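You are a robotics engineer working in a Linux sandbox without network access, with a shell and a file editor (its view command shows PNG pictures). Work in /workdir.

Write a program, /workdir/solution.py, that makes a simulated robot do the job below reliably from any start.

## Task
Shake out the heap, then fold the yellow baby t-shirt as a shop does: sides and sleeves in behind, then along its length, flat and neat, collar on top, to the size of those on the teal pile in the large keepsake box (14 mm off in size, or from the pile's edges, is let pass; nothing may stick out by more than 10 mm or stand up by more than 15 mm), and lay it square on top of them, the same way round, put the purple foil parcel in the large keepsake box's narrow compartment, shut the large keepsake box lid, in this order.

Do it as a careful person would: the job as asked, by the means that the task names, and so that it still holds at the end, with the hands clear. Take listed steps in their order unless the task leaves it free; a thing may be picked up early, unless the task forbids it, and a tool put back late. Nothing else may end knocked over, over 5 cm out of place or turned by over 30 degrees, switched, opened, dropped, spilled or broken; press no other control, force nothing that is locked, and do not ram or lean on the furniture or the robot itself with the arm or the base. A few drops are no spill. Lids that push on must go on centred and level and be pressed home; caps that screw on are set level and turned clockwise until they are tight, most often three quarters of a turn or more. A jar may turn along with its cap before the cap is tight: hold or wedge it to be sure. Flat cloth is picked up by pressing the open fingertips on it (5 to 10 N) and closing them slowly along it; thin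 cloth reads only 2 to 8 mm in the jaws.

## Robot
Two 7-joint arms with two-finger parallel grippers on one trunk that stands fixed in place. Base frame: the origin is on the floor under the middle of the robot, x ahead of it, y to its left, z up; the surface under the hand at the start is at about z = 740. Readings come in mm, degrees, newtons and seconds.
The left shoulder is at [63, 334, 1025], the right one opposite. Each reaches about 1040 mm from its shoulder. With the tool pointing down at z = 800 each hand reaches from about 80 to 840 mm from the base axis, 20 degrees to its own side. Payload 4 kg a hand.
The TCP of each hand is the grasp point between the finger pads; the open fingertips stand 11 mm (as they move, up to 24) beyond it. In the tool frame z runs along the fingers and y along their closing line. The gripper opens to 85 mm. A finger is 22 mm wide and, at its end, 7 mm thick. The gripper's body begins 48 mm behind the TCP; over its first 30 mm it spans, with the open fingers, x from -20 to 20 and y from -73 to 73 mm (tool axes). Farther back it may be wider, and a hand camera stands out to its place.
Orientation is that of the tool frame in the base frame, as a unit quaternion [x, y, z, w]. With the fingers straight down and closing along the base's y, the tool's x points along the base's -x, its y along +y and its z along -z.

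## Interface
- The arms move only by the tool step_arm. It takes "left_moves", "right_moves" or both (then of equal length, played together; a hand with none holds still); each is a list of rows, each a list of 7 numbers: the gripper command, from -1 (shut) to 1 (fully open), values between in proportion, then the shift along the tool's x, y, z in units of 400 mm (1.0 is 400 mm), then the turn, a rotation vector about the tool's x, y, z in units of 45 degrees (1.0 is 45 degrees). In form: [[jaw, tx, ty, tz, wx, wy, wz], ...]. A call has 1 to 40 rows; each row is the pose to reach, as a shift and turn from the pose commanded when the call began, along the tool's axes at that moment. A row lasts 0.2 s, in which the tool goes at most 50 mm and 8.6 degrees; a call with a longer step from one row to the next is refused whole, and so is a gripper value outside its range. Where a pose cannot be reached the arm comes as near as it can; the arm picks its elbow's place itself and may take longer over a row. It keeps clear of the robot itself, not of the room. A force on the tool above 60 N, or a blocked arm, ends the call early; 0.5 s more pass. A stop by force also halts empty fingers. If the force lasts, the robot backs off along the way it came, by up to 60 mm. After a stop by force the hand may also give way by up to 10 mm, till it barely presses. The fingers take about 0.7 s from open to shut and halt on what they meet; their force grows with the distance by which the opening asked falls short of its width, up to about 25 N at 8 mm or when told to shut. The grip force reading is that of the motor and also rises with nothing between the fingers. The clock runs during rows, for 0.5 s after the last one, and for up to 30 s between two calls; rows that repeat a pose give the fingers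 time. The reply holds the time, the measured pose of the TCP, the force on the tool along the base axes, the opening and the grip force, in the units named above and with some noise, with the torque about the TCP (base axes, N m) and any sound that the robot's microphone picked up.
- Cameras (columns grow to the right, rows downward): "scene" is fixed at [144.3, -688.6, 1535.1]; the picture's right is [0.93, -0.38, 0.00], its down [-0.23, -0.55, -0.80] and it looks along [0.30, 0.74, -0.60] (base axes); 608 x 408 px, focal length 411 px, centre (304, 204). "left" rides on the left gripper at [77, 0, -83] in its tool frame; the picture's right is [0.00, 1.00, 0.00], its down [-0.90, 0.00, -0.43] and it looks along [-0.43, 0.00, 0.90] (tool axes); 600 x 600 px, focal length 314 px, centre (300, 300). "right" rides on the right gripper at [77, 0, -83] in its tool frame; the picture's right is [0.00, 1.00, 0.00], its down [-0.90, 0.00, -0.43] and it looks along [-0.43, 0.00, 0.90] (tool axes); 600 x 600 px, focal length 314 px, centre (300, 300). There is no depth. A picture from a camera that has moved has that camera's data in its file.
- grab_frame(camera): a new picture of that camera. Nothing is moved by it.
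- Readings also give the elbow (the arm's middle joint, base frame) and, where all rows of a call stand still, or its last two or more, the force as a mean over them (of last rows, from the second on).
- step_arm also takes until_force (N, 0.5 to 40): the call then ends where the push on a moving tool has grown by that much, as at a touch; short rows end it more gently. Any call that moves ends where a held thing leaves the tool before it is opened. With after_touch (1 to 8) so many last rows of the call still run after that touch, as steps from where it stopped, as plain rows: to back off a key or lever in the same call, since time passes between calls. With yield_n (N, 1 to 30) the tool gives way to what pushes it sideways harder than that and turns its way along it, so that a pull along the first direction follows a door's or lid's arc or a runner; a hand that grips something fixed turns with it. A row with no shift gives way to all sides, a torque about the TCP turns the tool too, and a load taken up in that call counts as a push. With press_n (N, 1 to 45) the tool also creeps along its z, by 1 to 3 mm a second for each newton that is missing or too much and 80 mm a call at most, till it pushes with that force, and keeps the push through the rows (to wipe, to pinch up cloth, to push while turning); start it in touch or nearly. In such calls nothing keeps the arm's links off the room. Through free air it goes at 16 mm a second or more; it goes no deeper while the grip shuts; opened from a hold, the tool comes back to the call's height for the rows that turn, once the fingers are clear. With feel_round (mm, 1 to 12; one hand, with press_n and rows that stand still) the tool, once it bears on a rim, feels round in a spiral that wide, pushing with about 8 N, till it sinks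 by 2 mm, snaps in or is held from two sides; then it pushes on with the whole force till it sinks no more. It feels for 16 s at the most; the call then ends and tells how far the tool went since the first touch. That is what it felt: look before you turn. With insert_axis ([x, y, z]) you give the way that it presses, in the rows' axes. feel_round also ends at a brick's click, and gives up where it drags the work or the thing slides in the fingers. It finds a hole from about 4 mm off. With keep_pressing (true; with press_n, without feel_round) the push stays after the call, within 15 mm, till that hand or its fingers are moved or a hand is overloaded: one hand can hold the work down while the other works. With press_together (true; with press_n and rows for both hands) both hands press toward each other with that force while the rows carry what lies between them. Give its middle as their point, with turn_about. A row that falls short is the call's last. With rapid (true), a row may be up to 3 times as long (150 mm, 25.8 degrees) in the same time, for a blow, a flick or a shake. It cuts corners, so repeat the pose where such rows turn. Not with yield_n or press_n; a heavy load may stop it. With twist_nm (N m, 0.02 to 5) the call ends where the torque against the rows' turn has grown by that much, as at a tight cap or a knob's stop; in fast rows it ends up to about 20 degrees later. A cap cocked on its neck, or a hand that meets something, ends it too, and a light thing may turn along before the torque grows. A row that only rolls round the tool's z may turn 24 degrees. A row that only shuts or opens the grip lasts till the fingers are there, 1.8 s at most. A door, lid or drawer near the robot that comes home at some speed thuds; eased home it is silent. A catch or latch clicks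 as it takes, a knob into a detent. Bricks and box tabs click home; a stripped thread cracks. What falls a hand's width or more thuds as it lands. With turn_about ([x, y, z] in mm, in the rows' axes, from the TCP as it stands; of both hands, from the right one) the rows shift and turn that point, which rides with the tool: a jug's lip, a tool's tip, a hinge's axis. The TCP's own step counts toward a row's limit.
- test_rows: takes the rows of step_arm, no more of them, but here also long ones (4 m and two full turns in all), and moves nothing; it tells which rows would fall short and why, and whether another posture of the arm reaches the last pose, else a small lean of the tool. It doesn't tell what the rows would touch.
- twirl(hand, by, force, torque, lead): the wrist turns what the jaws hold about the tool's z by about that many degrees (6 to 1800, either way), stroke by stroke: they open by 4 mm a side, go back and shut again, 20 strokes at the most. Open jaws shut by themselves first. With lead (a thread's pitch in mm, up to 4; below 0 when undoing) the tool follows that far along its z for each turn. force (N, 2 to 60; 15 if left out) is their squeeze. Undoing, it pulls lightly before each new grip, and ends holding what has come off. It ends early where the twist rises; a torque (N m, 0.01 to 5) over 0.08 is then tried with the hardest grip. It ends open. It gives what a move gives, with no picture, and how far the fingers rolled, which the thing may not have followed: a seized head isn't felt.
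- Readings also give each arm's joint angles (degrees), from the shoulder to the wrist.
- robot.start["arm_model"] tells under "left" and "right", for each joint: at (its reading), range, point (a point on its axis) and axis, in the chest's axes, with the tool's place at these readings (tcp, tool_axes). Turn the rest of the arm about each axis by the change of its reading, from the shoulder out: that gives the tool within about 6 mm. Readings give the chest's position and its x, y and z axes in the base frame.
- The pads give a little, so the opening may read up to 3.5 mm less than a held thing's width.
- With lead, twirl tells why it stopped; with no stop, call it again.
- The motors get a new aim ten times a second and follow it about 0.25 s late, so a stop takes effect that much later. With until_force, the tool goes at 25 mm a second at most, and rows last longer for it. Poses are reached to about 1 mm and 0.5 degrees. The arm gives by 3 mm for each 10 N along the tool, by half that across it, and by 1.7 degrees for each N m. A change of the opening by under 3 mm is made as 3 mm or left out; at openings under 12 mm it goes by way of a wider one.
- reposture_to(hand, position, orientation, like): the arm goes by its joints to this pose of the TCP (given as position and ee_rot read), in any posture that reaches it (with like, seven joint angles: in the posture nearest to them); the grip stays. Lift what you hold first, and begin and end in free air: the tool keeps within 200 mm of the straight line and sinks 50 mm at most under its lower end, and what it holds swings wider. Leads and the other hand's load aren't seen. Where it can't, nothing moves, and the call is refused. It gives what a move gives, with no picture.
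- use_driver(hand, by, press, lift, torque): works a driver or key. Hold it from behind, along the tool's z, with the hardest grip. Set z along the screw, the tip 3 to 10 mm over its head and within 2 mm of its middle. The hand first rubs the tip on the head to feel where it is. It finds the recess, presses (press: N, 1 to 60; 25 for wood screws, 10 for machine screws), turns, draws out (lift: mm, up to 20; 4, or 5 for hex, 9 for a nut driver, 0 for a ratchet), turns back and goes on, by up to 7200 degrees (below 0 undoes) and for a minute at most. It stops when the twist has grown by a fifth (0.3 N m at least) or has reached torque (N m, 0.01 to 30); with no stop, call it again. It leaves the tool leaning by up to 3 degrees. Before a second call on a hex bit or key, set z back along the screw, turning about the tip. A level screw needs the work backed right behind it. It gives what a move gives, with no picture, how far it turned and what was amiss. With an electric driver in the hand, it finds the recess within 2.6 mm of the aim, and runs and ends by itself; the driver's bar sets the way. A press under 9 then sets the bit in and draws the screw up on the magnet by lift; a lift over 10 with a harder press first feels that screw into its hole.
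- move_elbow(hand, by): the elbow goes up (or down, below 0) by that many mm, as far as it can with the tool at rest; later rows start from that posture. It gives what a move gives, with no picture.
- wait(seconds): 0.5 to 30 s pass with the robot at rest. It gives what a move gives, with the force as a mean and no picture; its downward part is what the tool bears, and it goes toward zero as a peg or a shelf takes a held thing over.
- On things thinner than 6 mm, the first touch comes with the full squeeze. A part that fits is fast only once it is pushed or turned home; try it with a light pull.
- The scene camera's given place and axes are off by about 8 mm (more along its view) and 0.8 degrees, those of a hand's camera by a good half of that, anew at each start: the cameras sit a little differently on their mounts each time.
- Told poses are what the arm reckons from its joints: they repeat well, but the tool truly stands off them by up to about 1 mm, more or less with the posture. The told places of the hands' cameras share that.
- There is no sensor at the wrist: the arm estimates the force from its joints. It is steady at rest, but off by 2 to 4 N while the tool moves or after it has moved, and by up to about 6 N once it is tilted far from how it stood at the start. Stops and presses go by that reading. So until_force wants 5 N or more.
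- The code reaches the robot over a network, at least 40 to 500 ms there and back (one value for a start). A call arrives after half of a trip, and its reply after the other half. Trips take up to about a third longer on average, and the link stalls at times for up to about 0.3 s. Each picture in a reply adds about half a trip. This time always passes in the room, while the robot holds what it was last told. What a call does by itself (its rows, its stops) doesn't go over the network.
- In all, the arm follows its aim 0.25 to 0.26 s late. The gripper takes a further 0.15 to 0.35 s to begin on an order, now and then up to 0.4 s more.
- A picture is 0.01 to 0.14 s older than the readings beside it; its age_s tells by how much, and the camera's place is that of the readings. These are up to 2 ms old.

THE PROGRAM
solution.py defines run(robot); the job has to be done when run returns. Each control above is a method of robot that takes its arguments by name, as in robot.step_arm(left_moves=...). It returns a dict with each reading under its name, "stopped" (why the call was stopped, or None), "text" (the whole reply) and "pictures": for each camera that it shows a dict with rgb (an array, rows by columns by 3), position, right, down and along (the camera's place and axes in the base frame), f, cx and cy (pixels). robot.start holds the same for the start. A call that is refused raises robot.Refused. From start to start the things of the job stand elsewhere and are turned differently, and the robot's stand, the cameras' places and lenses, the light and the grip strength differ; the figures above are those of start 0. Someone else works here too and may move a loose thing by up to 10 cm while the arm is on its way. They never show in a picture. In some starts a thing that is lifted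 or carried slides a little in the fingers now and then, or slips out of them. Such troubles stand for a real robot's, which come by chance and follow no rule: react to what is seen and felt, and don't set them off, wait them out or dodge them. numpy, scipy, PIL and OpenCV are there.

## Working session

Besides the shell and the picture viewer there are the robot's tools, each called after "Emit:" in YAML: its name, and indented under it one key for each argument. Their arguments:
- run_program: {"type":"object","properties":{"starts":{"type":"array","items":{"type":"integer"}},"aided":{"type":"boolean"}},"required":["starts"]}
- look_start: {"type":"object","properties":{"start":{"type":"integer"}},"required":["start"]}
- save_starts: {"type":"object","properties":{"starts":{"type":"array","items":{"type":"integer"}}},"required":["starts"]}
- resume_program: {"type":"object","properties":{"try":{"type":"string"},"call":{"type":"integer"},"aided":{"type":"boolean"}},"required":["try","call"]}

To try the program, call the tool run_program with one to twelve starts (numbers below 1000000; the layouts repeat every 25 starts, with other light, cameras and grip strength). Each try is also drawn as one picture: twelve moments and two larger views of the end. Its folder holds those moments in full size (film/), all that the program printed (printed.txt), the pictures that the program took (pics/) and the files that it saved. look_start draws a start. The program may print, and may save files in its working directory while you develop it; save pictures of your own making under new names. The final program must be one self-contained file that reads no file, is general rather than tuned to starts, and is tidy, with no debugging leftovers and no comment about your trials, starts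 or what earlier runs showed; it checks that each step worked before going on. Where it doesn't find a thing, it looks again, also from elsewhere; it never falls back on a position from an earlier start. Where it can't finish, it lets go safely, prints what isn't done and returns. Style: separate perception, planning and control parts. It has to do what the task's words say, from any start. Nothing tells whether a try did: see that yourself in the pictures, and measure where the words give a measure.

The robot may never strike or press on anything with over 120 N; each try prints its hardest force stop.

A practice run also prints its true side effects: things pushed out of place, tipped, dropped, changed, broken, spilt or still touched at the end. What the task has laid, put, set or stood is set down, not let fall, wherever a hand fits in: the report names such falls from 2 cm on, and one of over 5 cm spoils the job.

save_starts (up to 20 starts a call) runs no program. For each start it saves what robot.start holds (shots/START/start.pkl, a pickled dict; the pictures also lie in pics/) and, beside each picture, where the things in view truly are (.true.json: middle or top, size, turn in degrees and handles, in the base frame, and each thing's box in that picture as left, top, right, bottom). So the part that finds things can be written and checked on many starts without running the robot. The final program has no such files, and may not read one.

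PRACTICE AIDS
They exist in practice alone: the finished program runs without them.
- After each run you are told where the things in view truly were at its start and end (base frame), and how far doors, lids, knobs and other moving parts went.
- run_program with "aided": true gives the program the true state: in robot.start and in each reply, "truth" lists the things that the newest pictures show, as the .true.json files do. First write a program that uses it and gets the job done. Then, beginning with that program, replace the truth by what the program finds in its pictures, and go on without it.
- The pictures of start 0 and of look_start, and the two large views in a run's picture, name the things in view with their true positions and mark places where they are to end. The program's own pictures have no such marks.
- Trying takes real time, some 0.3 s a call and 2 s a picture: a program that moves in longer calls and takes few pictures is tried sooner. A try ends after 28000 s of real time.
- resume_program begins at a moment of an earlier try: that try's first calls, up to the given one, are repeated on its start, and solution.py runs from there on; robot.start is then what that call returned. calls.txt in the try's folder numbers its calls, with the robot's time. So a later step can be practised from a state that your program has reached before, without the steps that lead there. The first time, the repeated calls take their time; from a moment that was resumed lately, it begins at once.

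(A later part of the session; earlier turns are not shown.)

```bash
cd /workdir; wc src/*; cat src/p0_head* ; cat src/p1_see*
```

```text
    97    395   3040 src/p0_head.py
   583   3657  29815 src/p1_see.py
   471   3348  26378 src/p2_plan.py
   195   1281  11082 src/p3_move.py
   595   3309  32118 src/p4_job.py
  1941  11990 102433 total
"""Shake out and fold the yellow t-shirt, lay it on the pile in the keepsake box, put the
parcel in the narrow compartment and shut the lid.

Units are mm and degrees, in the base frame.  The parts are: geometry, perception (pictures to
places), planning (places to collision-free hand paths), control (paths to robot calls), and
the job, which strings them together and checks each step.
"""
from contextlib import suppress
from dataclasses import dataclass
from itertools import combinations, cycle, permutations, product

import cv2
import numpy as np
from scipy.ndimage import distance_transform_edt, map_coordinates
from scipy.optimize import least_squares, minimize
from scipy.signal import find_peaks
from scipy.spatial.transform import Rotation

HANDS = ('left', 'right')
SIDE = {'left': 1, 'right': -1}
OTHER = {'left': 'right', 'right': 'left'}
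UP = np.array([0., 0., 1.])

NOMINAL_TABLE = 740.
BOX_HALF = np.array([120.5, 138.3])     # front to hinge, side to side
BOX_HEIGHT = 84.
BOX_WALL = 6.
SLOT_OFFSET = -101.                   # middle of the narrow compartment, across the box
SLOT_WIDTH = 62.
SLOT_FLOOR = 42.
DIVIDER_OFFSET = -68.
DIVIDER_HEIGHT = 64.
LID_LENGTH = 242.
LID_THICKNESS = 20.
LID_OPEN = 102.
PILE_HEIGHT = 44.
PILE_SIZE = np.array([178., 163.])    # collar to fold, side to side
PARCEL_SIZE = np.array([90., 40., 36.])
SHIRT_LENGTH = 355.
SHIRT_WIDTH = 257.
SHIRT_SPAN = 400.
SHIRT_THICKNESS = 20.                 # when folded
FULL_DROP = 335.                      # how far the shirt hangs down from a cuff


class Setback(Exception):
    """A step did not go as planned."""


# ======================================================================================
# Geometry
# ======================================================================================

def wrap(angle, period=360.):
    return (angle + period / 2) % period - period / 2


def heading(angle):
    """Level unit vector(s) of a compass angle."""
    a = np.radians(angle)
    return np.stack([np.cos(a), np.sin(a), np.zeros_like(a)], -1)


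def bearing(v):
    v = np.asarray(v, float)
    return np.degrees(np.arctan2(v[..., 1], v[..., 0]))


def length(v):
    return np.linalg.norm(v, axis=-1)


def unit(v):
    return v / np.maximum(length(v), 1e-9)[..., None]


@dataclass
class Frame:
    """A level frame: u runs along its yaw, v to the left of that."""
    origin: np.ndarray
    yaw: float

    @property
    def axes(self):
        return np.array([heading(self.yaw), heading(self.yaw + 90.), UP])

    def at(self, u, v, height=0.):
        return self.origin + np.stack(np.broadcast_arrays(u, v, height), -1) @ self.axes

    def local(self, points):
        return (np.asarray(points) - self.origin) @ self.axes.T


def lid_point(box, out, across, angle=LID_OPEN, above=0.):
    """A point of the lid, `out` from the hinge and `above` its underside."""
    c, s = np.cos(np.radians(angle)), np.sin(np.radians(angle))
    return box.at(BOX_HALF[0] - out * c + above * s, across, BOX_HEIGHT + out * s + above * c)


# ======================================================================================
# Perception
# ======================================================================================

class Picture:
    """A picture with its camera; `mount` corrects the camera's told place and axes."""

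    def __init__(self, raw, mount=np.zeros(6)):
        self.raw = raw
        axes = np.array([raw['right'], raw['down'], raw['along']], float).T
        self.place = np.asarray(raw['position'], float) + axes @ mount[:3]
        self.axes = axes @ Rotation.from_rotvec(mount[3:], degrees=True).as_matrix()
        self.focal = raw['f']
        self.centre = np.array([raw['cx'], raw['cy']]) - .5

    @property
    def rgb(self):
        return np.asarray(self.raw['rgb'], np.float32)[..., :3]

    def project(self, points):
        p = (np.asarray(points, float) - self.place) @ self.axes
        return self.centre + self.focal * p[..., :2] / np.maximum(p[..., 2:], 1e-3)

    def rays(self, pixels):
        p = (np.asarray(pixels, float) - self.centre) / self.focal
        return unit(np.concatenate([p, np.ones_like(p[..., :1])], -1) @ self.axes.T)

    def on_plane(self, pixels, height):
        rays = self.rays(pixels)
        return self.place + rays * (height - self.place[2]) / rays[..., 2:]

    def sample(self, image, points):
        """The values of an image at a table of points; 0 outside the picture."""
        pixels = self.project(points).astype(np.float32)
        return cv2.remap(image.astype(np.float32), pixels[..., 0], pixels[..., 1], cv2.INTER_LINEAR)

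    def log_channels(self):
        return np.log(cv2.GaussianBlur(self.rgb, (0, 0), .8) + 4.).transpose(2, 0, 1)

    def colour(self, name):
        """Mask of one of the scene's colours, from ratios that hold in light and shade."""
        r, g, b = self.log_channels()
        red, warm, lit = r - g, g - b, np.maximum(r, g) > np.log(36.)
        if name == 'purple':
            return (red > .3) & (warm < -.45) & (b > np.log(24.))
        return lit & {'yellow': (red > -.1) & (warm > .42) & (warm - red > .3),
                      'rich yellow': (red > -.1) & (red < .45) & (warm - red > .5),
                      'glare': (g > np.log(232.)) & (warm > .2) & (abs(red) < .1),
                      'print': (red > .55) & (warm > .15),
                      'teal': (red < -.34) & (warm > -.15) & (warm < .3),
                      'table': (red > -.36) & (red < -.06) & (warm > .05) & (warm < .42),
                      'sheet': (abs(red) < .12) & (abs(warm) < .2) & (g > np.log(95.)),
                      'wood': (red + warm > .26) & (red > .02) & (warm > .05)}[name]

    def unobstructed(self):
        """The part of a hand camera's picture that its open fingers leave free."""
        mask = np.zeros(self.rgb.shape[:2], bool)
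        mask[2:int(self.centre[1] + .14 * self.focal), 2:-2] = True
        return mask


class Chart:
    """A level, square-meshed map: columns run along the frame's u, rows along its v."""

    def __init__(self, frame, half_u, half_v, step):
        self.frame, self.step, self.corner = frame, step, -np.array([half_u, half_v], float)
        self.u, self.v = np.meshgrid(np.arange(-half_u, half_u, step), np.arange(-half_v, half_v, step))
        self.points = frame.at(self.u, self.v)

    def mask(self, picture, mask):
        return picture.sample(mask, self.points) > .5

    def place(self, cells):
        uv = self.corner + self.step * np.asarray(cells, float)
        return self.frame.at(uv[..., 0], uv[..., 1])


def disc(radius):
    size = 2 * max(1, int(round(radius))) + 1
    return cv2.getStructuringElement(cv2.MORPH_ELLIPSE, (size, size))


def morph(mask, operation, radius):
    return cv2.morphologyEx(mask.astype(np.uint8), operation, disc(radius)) > 0


def outline(mask):
    """The outer contour of a mask's largest patch, or None."""
    found, _ = cv2.findContours(mask.astype(np.uint8), cv2.RETR_EXTERNAL, cv2.CHAIN_APPROX_NONE)
    return max(found, key=cv2.contourArea)[:, 0] if found else None


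def largest_patch(mask):
    """The largest patch of a mask, with its holes filled."""
    patch, contour = np.zeros(mask.shape, np.uint8), outline(mask)
    if contour is not None:
        cv2.fillPoly(patch, [contour], 1)
    return patch > 0


def grain(grey, fine, coarse):
    """A texture with its shading taken out and its contrast evened."""
    band = cv2.GaussianBlur(grey, (0, 0), fine) - cv2.GaussianBlur(grey, (0, 0), coarse)
    return band / np.sqrt(cv2.GaussianBlur(band ** 2, (0, 0), 1.2 * coarse) + 5e-5)


def table_matches(pictures, table):
    """Spots of the table's grain seen in two pictures: rows of (i, j, pixel i, pixel j, weight)."""
    middle = np.mean([p.place for p in pictures], 0)
    chart = Chart(Frame(np.r_[middle[0] + 60., middle[1], table], 0.), 400, 640, 2.)
    half, search = 18, 10
    grains, bare = [], []
    for p in pictures:
        grey = p.sample(np.log(p.rgb.mean(2) + 8.), chart.points)
        grains.append(np.pad(grain(grey, 1.3, 5.), half + search))
        mask = morph(chart.mask(p, (p.colour('table') | p.colour('sheet')) & p.unobstructed()), cv2.MORPH_CLOSE, 2)
        bare.append(cv2.erode(mask.astype(np.uint8), np.ones((49, 49)), borderValue=0) > 0)
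    rows = []
    for i, j in combinations(range(len(pictures)), 2):
        for r, c in np.argwhere((bare[i] & bare[j])[::14, ::14]) * 14:
            window = np.s_[r:r + 2 * (half + search) + 1, c:c + 2 * (half + search) + 1]
            tile = grains[i][window][search:-search, search:-search]
            score = cv2.matchTemplate(grains[j][window], tile, cv2.TM_CCOEFF_NORMED)
            _, peak, _, (x, y) = cv2.minMaxLoc(score)
            if peak < .35 or not (0 < x < 2 * search and 0 < y < 2 * search):
                continue
            n = score[y - 1:y + 2, x - 1:x + 2]
            twist = (n[2, 2] + n[0, 0] - n[0, 2] - n[2, 0]) / 4
            bend = -np.array([[n[1, 2] + n[1, 0] - 2 * peak, twist], [twist, n[2, 1] + n[0, 1] - 2 * peak]])
            sharpness = np.linalg.eigvalsh(bend)[0]
            if sharpness > .01:
                shift = [x - search, y - search] + np.linalg.solve(bend, [n[1, 2] - n[1, 0], n[2, 1] - n[0, 1]]) / 2
                rows.append([i, j, *pictures[i].project(chart.place([c, r])),
                             *pictures[j].project(chart.place([c, r] + shift)), np.sqrt(sharpness / (1.05 - peak))])
    return np.array(rows).reshape(-1, 7)


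def calibrate_mount(raws, table):
    """How a hand camera truly sits: the correction that makes its views of the table agree."""
    matches = table_matches([Picture(raw) for raw in raws], table)
    spread = np.array([4., 4., 6., .45, .45, .45])

    def disagreement(x):
        spots = np.zeros((2, len(matches), 3))
        for k, raw in enumerate(raws):
            picture = Picture(raw, x * spread)
            for end in (0, 1):
                seen = matches[:, end] == k
                spots[end, seen] = picture.on_plane(matches[seen, 2 + 2 * end:4 + 2 * end], table)
        return np.r_[(2. * (spots[0] - spots[1])[:, :2] * matches[:, 6:]).ravel(), .6 * x]

    return least_squares(disagreement, np.zeros(6), loss='soft_l1', f_scale=.7).x * spread


def find_table(pictures, table):
    """The table top's extent: near and far x, right and left y."""
    chart = Chart(Frame(np.array([650., 0., table]), 0.), 550, 1200, 3.)
    green = sum(chart.mask(p, p.colour('table') & p.unobstructed()) for p in pictures) > 0
    green = morph(green, cv2.MORPH_OPEN, 4)
    xs, ys = np.flatnonzero(green.sum(0) > 60), np.flatnonzero(green.sum(1) > 40)
    if not len(xs) or not len(ys):
        return None
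    (near, right, _), (far, left, _) = chart.place([[xs[0], ys[0]], [xs[-1], ys[-1]]])
    return near, far, right, left


def box_edges(box):
    """Points just inside and just outside the rim's three free edges and the lid's two sides."""
    t = np.linspace(-.9, .9, 25)
    rim = [(-BOX_HALF[0] + 0 * t, BOX_HALF[1] * t, 1., 0.)]
    rim += [(BOX_HALF[0] * t, s * BOX_HALF[1] + 0 * t, 0., -s) for s in (1., -1.)]
    return [np.concatenate([box.at(u + du * d, v + dv * d, BOX_HEIGHT) for u, v, du, dv in rim] +
                           [lid_point(box, 70. + 60. * t, s * (BOX_HALF[1] - d)) for s in (1., -1.)])
            for d in (2.5, -2.5)]


def pile_mask(picture, covered):
    """The pile's top: teal, or yellow once it is covered."""
    teal = picture.colour('teal') & picture.unobstructed()
    return teal | shirt_against_wood(picture) if covered else teal


def locate_box(pictures, table, covered=False):
    """The open box, roughly: around the pile, turned so that rim and lid fall on wood."""
    chart = Chart(Frame(np.array([600., 0., table + PILE_HEIGHT]), 0.), 400, 900, 3.)
    patches = [largest_patch(morph(chart.mask(p, pile_mask(p, covered)), cv2.MORPH_OPEN, 2)) for p in pictures]
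    best = int(np.argmax([patch.sum() for patch in patches]))
    if patches[best].sum() * chart.step ** 2 < .4 * PILE_SIZE.prod():
        return None
    pile, picture = chart.points[patches[best]].mean(0), pictures[best]
    wood = cv2.GaussianBlur(picture.colour('wood') - .5, (0, 0), 2.) * picture.unobstructed()
    t = np.linspace(-1., 1., 15)

    def match(box):
        def ring(grow, height):
            a, b = BOX_HALF + grow
            return np.concatenate([box.at(a * t, b, height), box.at(a * t, -b, height), box.at(-a, b * t, height)])
        lid = lid_point(box, np.array([[20.], [70.], [120.]]), 120. * t).reshape(-1, 3)
        beyond = np.concatenate([ring(18., BOX_HEIGHT), ring(18., 0.)]).reshape(2, -1, 3)
        return (picture.sample(wood, np.array([ring(-6., BOX_HEIGHT), lid])).sum()
                - picture.sample(wood, beyond).min(0).sum())

    guesses = [Frame(Frame(pile, yaw).at(du, dv, -PILE_HEIGHT), yaw)
               for yaw, du, dv in product(range(-60, 61, 4), range(-24, 25, 12), range(-56, -7, 12))]
    return max(guesses, key=match)


def refine_box(picture, guesses):
    """The box, finely, from a picture taken over it; None where its edges aren't near any guess."""
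    r, _, b = picture.rgb.transpose(2, 0, 1)
    warmth = np.clip((r - b) / (.35 * cv2.GaussianBlur(r, (0, 0), 6.) + 8.), 0., 1.)

    def moved(d, box):
        return Frame(box.at(d[0], d[1]), box.yaw + d[2] / 2.)

    def contrast(d, box, image):
        inside, outside = picture.sample(image, np.array(box_edges(moved(d, box))))
        return -np.mean(inside - outside)

    soft = cv2.GaussianBlur(warmth, (0, 0), 2.5)
    shifts = product(range(-20, 21, 5), range(-20, 21, 5), range(-12, 13, 4))
    shift, box = min(product(shifts, guesses), key=lambda trial: contrast(*trial, soft))
    for image, reach in ((soft, 3.), (cv2.GaussianBlur(warmth, (0, 0), .8), 1.5)):
        fit = minimize(contrast, shift, (box, image), 'Nelder-Mead',
                       options=dict(initial_simplex=shift + reach * np.eye(4, 3), xatol=.1, fatol=1e-3))
        shift = fit.x
    return moved(shift, box) if fit.fun < -.3 else None


def extent(local, stray=.3):
    """Low and high bounds in u and v of a patch's points, that percentage of stray ones left out."""
    return np.percentile(local[:, :2], [stray, 100. - stray], axis=0)


def find_pile(picture, box):
    """The middle of the pile's top, turned as the box."""
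    chart = Chart(Frame(box.at(0., 0., PILE_HEIGHT - .7 * SHIRT_THICKNESS), box.yaw), *BOX_HALF, 1.)
    patch = largest_patch(morph(chart.mask(picture, picture.colour('teal')), cv2.MORPH_OPEN, 1))
    if patch.sum() < .6 * PILE_SIZE.prod():
        return None
    return Frame(box.at(*extent(box.local(chart.points[patch]), .03).mean(0), PILE_HEIGHT), box.yaw)


def pile_moved(picture, pile, covered=False):
< truncated lines 351-407 >
..., b = picture.log_channels()
    strength = 2 * g - r - b
    core = largest_patch(morph(picture.colour('yellow') & (strength > .38) & picture.unobstructed(), cv2.MORPH_OPEN, 5))
    if not core.any():
        return core
    cloth = (strength > .62 * np.median(strength[core])) & (g > np.median(g[core]) - 1.) & picture.colour('yellow')
    cloth = morph(cloth | picture.colour('glare'), cv2.MORPH_OPEN, 2)
    return largest_patch(cloth | picture.colour('print') & morph(cloth, cv2.MORPH_CLOSE, 18))


def inside_box(box, points, margin=0.):
    return np.all(abs(box.local(points)[..., :2]) < BOX_HALF + margin, -1)


def box_silhouette(picture, box):
    """The part of a picture that the box and its open lid take up."""
    mask = np.zeros(picture.rgb.shape[:2], np.uint8)
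    t = np.linspace(0., 1., 7)
    u, v, h = np.meshgrid(BOX_HALF[0] * (2 * t - 1), BOX_HALF[1] * (2 * t - 1), [0., BOX_HEIGHT])
    for points in (box.at(u, v, h).reshape(-1, 3), lid_point(box, LID_LENGTH * t[:, None], v[:, 0, 0]).reshape(-1, 3)):
        points = points[unit(points - picture.place) @ picture.axes[:, 2] > .2]
        if len(points) > 2:
            cv2.fillConvexPoly(mask, cv2.convexHull(picture.project(points).astype(np.int32)), 1)
    return morph(mask, cv2.MORPH_DILATE, 2)


def locate_shirt(pictures, table, bounds, box):
    """Roughly where the shirt lies on the table."""
    near, far, right, left = bounds
    chart = Chart(Frame(np.array([(near + far) / 2, (right + left) / 2, table + 20.]), 0.),
                  (far - near) / 2, (left - right) / 2, 3.)
    patches = [largest_patch(morph(chart.mask(p, shirt_mask(p) & ~box_silhouette(p, box)), cv2.MORPH_OPEN, 4))
               for p in pictures]
    patch = max(patches, key=np.sum)
    return chart.points[patch].mean(0) - 20. * UP if patch.sum() * chart.step ** 2 > 9000 else None


class Footprint:
    """The shirt's outline on the table: what all the pictures agree to be cloth."""

    def __init__(self, pictures, middle, bounds, box):
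        self.pictures = pictures
        self.chart = chart = Chart(Frame(middle + 4. * UP, 0.), 360, 360, 1.)
        agreed, seen = np.ones(chart.u.shape, bool), np.zeros(chart.u.shape, bool)
        printed = np.zeros(chart.u.shape, bool)
        for p in pictures:
            free = p.unobstructed() & ~box_silhouette(p, box)
            view = chart.mask(p, free)
            agreed &= chart.mask(p, shirt_mask(p)) | ~view
            seen |= view
            printed |= chart.mask(p, p.colour('print') & free)
        x, y = chart.points[..., 0], chart.points[..., 1]
        on_table = (x > bounds[0] - 25) & (y > bounds[2] - 10) & (y < bounds[3] + 10)
        self.mask = largest_patch(morph(morph(agreed & seen & on_table, cv2.MORPH_CLOSE, 2), cv2.MORPH_OPEN, 2))
        self.area = self.mask.sum()
        if self.area < 6000:
            raise Setback('the shirt is not where it was')
        self.cut_off = (morph(self.mask, cv2.MORPH_DILATE, 4) & ~seen).sum() > 60
        self.print_area = (printed & self.mask).sum()
        self.middle = chart.points[self.mask].mean(0) - 4. * UP
        self.rim = resample(chart.place(outline(self.mask))) - 4. * UP
        self.depths = distance_transform_edt(self.mask) - distance_transform_edt(~self.mask)

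    def depth(self, points):
        """How far inside the outline the points lie; below 0 outside."""
        cells = (self.chart.frame.local(points)[..., :2] - self.chart.corner) / self.chart.step
        return map_coordinates(self.depths, [cells[..., 1], cells[..., 0]], order=1, mode='nearest')

    def covers(self, points):
        return self.depth(points) > 0

    def nearest(self, point):
        return self.rim[length(self.rim - point).argmin()]


def resample(loop):
    """A closed line, smoothed, as points 1 mm apart, running counter-clockwise."""
    loop = np.mean([np.roll(loop, k, 0) for k in range(-2, 3)], 0)
    if np.cross(loop, np.roll(loop, -1, 0))[:, 2].sum() < 0:
        loop = loop[::-1]
    closed = np.vstack([loop, loop[:1]])
    run = np.r_[0., np.cumsum(length(np.diff(closed, axis=0)))]
    return np.stack([np.interp(np.arange(0., run[-1]), run, c) for c in closed.T], 1)


def sharp_corners(rim, arm, least):
    """Indices of the convex corners that turn by at least so many degrees within `arm` mm."""
    turn = wrap(bearing(np.roll(rim, -arm, 0) - rim) - bearing(rim - np.roll(rim, arm, 0)))
    peak = turn >= np.max([np.roll(turn, k) for k in range(-arm, arm + 1)], 0)
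    return np.flatnonzero(peak & (turn > least))


def heap_cuff(footprint):
    """The right-hand one of the two likeliest cuffs of a crumpled shirt.

    A cuff in plain view is a short, straight edge between two sharp corners, far out from the
    middle; the other one is taken to be the point of the outline farthest from it.
    """
    rim = footprint.rim
    reach = length(rim - footprint.middle)
    cuffs = [(reach[i] + reach[j], i if reach[i] > reach[j] else j, (rim[i] + rim[j]) / 2)
             for i, j in permutations(sharp_corners(rim, 10, 50.), 2)
             if 40 < length(rim[i] - rim[j]) < 85 and (j - i) % len(rim) < 1.25 * length(rim[i] - rim[j])]
    _, corner, middle = max(cuffs, key=lambda c: c[0], default=(0., reach.argmax(), rim[reach.argmax()]))
    return min(rim[corner], rim[length(rim - middle).argmax()], key=lambda p: p[1])


def hanging_cloth(picture):
    cloth = picture.colour('yellow') & morph(picture.colour('rich yellow'), cv2.MORPH_DILATE, 6)
    return largest_patch(morph(morph(cloth, cv2.MORPH_CLOSE, 2), cv2.MORPH_OPEN, 4))


def hanging_tips(pictures, grip):
    """The low ends of a shirt that hangs from `grip`: where dips of its outline meet in all pictures."""
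    sightings = []
    for p in pictures:
        cloth = hanging_cloth(p)
        bottom = np.pad((cloth * np.arange(len(cloth))[:, None]).max(0), 1)
        dips = find_peaks(bottom, height=bottom.max() - 60, prominence=5, distance=25)[0]
        columns = np.arange(len(bottom))
        sightings.append([p.rays([columns[(abs(columns - c) < 30) & (bottom > bottom[c] - 12)].mean() - 1., bottom[c]])
                          for c in dips])
    places, meetings = np.array([p.place for p in pictures]), []
    for choice in product(*[range(len(rays)) for rays in sightings]):
        across = np.array([np.eye(3) - np.outer(rays[k], rays[k]) for rays, k in zip(sightings, choice)])
        tip = np.linalg.solve(across.sum(0), np.einsum('nij,nj->i', across, places))
        miss = length(np.einsum('nij,nj->ni', across, tip - places)).max()
        aside, drop = (tip - grip)[:2], grip[2] - tip[2]
        if miss < 16. and length(aside) < 125. and 130. < drop < 450.:
            meetings.append((miss + length(aside - (0., 25.)) / 20. + max(abs(drop - FULL_DROP) - 60., 0.) / 15., tip))
    tips = []
    for _, tip in sorted(meetings, key=lambda m: m[0]):
        if all(np.any(abs(tip - other)[:2] > (40., 70.)) and abs(tip - other)[2] < 70. for other in tips):
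            tips.append(tip)
    return tips[:2]


def find_hem(footprint):
    """The hem as (frame at its middle with u into the shirt, width), or None."""
    rim, best = footprint.rim, (.5 if footprint.area < .8 * SHIRT_LENGTH * SHIRT_WIDTH else .25, None)
    u, v = np.meshgrid(np.linspace(20., 140., 9), np.linspace(-.42, .42, 11))
    for i, j in permutations(sharp_corners(rim, 16, 32.), 2):
        width = length(rim[j] - rim[i])
        if not 190 < width < 290 or (j - i) % len(rim) > 1.3 * width:
            continue
        hem = Frame((rim[i] + rim[j]) / 2, bearing(rim[j] - rim[i]) + 90.)
        edge = hem.local(np.roll(rim, -i, 0)[:(j - i) % len(rim)])[:, 0]
        beside = max(footprint.covers(hem.at(u[0], s * (width / 2 + 45.))).mean() for s in (1, -1))
        score = (footprint.covers(hem.at(u, v * width)).mean() - beside
                 - abs(width - SHIRT_WIDTH) / 300. - abs(edge).max() / 65.)
        if score > best[0]:
            best = (score, (hem, width))
    return best[1]


class FlatShirt:
    """A spread shirt, in a frame between the collar's tips with u toward the hem.

    Its flaw is above 1 where a part of it is turned over or rucked up too much for a neat fold.
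    """
    TOP = np.array([[12., 0.], [10., 16.], [5., 32.], [1., 45.], [11., 62.], [21., 80.], [31., 98.]])
    FLANK = np.c_[np.linspace(175., 315., 6), np.full(6, SHIRT_WIDTH / 2)]

    def __init__(self, footprint, hem, width):
        self.footprint = footprint
        half = np.vstack([self.TOP, self.FLANK])
        model = np.vstack([half, half * [1, -1]])
        depth = hem.local(footprint.rim)[:, 0].max()
        guess = Frame(hem.at(depth, 0.), wrap(hem.yaw + 180.))

        def moved(d):
            return Frame(guess.at(d[0], d[1]), guess.yaw + d[2] / 4.)

        def gaps(d):
            return footprint.depth(moved(d).at(*model.T))

        fit = least_squares(gaps, np.zeros(3), loss='soft_l1', f_scale=3.,
                            jac=lambda d: np.stack([(gaps(d + e) - gaps(d - e)) / 2 for e in np.eye(3)], 1))
        self.frame = moved(fit.x)
        sleeve = min(abs(extreme(footprint, self.frame, 0., side, (30., 200.))[1]) for side in (1, -1))
        self.flaw = max(np.sort(abs(fit.fun))[-3] / 11., (SHIRT_LENGTH - depth) / 18., (SHIRT_WIDTH - width) / 24.,
                        (SHIRT_SPAN / 2 - sleeve) / 48.)


def extreme(footprint, frame, du, dv, u_range=(-np.inf, np.inf)):
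    """The outline's farthest point in a direction, as (u, v) in the frame."""
    rim = frame.local(footprint.rim)[:, :2]
    rim = rim[(rim[:, 0] > u_range[0]) & (rim[:, 0] < u_range[1])]
    reach = rim @ unit(np.array([du, dv], float))
    return rim[reach > reach.max() - 1.5].mean(0)


def reach_across(footprint, frame, side, u):
    """How far the outline reaches to one side of the frame's u axis, at each u."""
    v = np.arange(0., 220.)
    return np.where(footprint.covers(frame.at(np.asarray(u)[..., None], side * v)), v, 0.).max(-1)


def reach_along(footprint, frame, v):
    """How far the outline reaches along the frame's u axis, in a finger's width about v."""
    u = np.arange(0., 420.)
    return np.where(footprint.covers(frame.at(u, v + np.array([[-8.], [0.], [8.]]))), u, 0.).max(1).mean()


def edge_line(footprint, frame, side, u_range):
    """The outline's edge on one side of the frame's u axis, as (slope, v at u = 0)."""
    rim = frame.local(footprint.rim)
    rim = rim[(rim[:, 0] > u_range[0]) & (rim[:, 0] < u_range[1]) & (side * rim[:, 1] > 0)]
    if len(rim) < 20:
        raise Setback('the shirt has lost its shape')
    return least_squares(lambda line: np.polyval(line, rim[:, 0]) - rim[:, 1], [0., np.median(rim[:, 1])],
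                         loss='soft_l1', f_scale=3.).x


def strip_frame(footprint, frame, u_range=(45., 310.)):
    """The frame along the middle of a shirt whose sides are folded, from the collar's end."""
    slope, offset = np.mean([edge_line(footprint, frame, side, u_range) for side in (1, -1)], 0)
    middle = Frame(frame.at(0., offset), frame.yaw + np.degrees(np.arctan(slope)))
    return Frame(middle.at(np.mean([extreme(footprint, middle, -1., .25 * side)[0] for side in (1, -1)]), 0.), middle.yaw)


def cloth_surface(pictures, masks, frame, half, heights, step=1.5):
    """Points (u, v, height) of the cloth's top, found where its grain agrees in all the pictures."""
    chart = Chart(frame, *half, step)
    layers = [np.dstack([grain(np.log(p.rgb[..., :2].mean(2) + 8.), .7, 3.), mask]) for p, mask in zip(pictures, masks)]
    scores = []
    for height in heights:
        seen = [p.sample(layer, chart.points + height * UP) for p, layer in zip(pictures, layers)]
        match = np.mean([a[..., 0] * b[..., 0] for a, b in combinations(seen, 2)], 0)
        scores.append(np.where(np.min(seen, 0)[..., 1] > .5, cv2.GaussianBlur(match, (0, 0), 5. / step), -1.))
    best = cv2.medianBlur(np.argmax(scores, 0).astype(np.uint8), 5)
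    rough = cv2.morphologyEx(heights[best].astype(np.float32), cv2.MORPH_GRADIENT, disc(2)) > 14.
    sure = morph((np.max(scores, 0) > .25) & ~rough, cv2.MORPH_OPEN, 3)
    return np.c_[chart.u[sure], chart.v[sure], heights[best[sure]]]


def nearest_cloth(pictures, strip, v):
    """The least u at which cloth shows on the table about that v, between hands that have lifted it."""
    u = np.arange(-20., 140., 2.)
    points = strip.at(u, v + np.linspace(-20., 10., 4)[:, None] * np.sign(v), 5.)
    seen = np.max([p.sample(p.colour('yellow'), points).mean(0) for p in pictures], 0) > .45
    return u[seen].min(initial=u[-1])


class Stack:
    """The shirt as it lies in the box, measured in the pile's frame."""
    LIMITS = {'size': 14., 'overhang': 10., 'shortfall': 14., 'sticking out': 10., 'standing up': 15., 'shape': 1.}

    def __init__(self, pictures, pile):
        masks = [shirt_against_wood(p) for p in pictures]
        chart = Chart(Frame(pile.at(0., 0., 15.), pile.yaw), 170, 170, 1.)
        patch = largest_patch(np.all([chart.mask(p, mask) for p, mask in zip(pictures, masks)], 0))
        self.surface = cloth_surface(pictures, masks, pile, (120., 120.), np.arange(-9., 80., 1.5))
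        if patch.sum() < 3000 or len(self.surface) < 300:
            raise Setback('the shirt is not on the pile')
        cells = np.c_[chart.u[patch], chart.v[patch]]
        self.bounds = np.array([cells.min(0), cells.max(0)])
        size = self.bounds[1] - self.bounds[0]
        beyond = self.bounds * [[-1.], [1.]] - PILE_SIZE / 2
        edges = [np.where(patch, -chart.u, -np.inf).max(1), *(np.where(patch, s * chart.v, -np.inf).max(0) for s in (1, -1))]
        printed = chart.mask(pictures[1], pictures[1].colour('print')) & patch
        front_up = printed.sum() > 600 and length(cells[printed[patch]].mean(0) - self.bounds.mean(0) + (32., 0.)) < 30.
        self.top, self.level = np.percentile(self.surface[:, 2], [99.5, 50.])
        self.errors = {'size': abs(size - PILE_SIZE).max(), 'overhang': beyond.max(), 'shortfall': -beyond.min(),
                       'sticking out': max(edge.max() - np.percentile(edge[np.isfinite(edge)], 65.) for edge in edges),
                       'standing up': self.top - min(self.level, SHIRT_THICKNESS),
                       'shape': (1. - patch.sum() / size.prod()) / .2 if front_up else 9.}

    def flaws(self):
        """Each error as a share of what is let pass."""
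        return {name: error / self.LIMITS[name] for name, error in self.errors.items()}

    def bumps(self, above, reach):
        """The places, well apart and within reach of the middle, where the cloth is higher than that."""
        spots, rest = [], self.surface[self.surface[:, 2] > above]
        while len(rest) > 25 and len(spots) < 6:
            peak = rest[rest[:, 2] > rest[:, 2].max() - 2.]
            spot = peak[length(peak - np.median(peak, 0)).argmin(), :2]
            spots.append(np.clip(spot, *reach))
            rest = rest[length(rest[:, :2] - spot) > 32.]
        return spots
```

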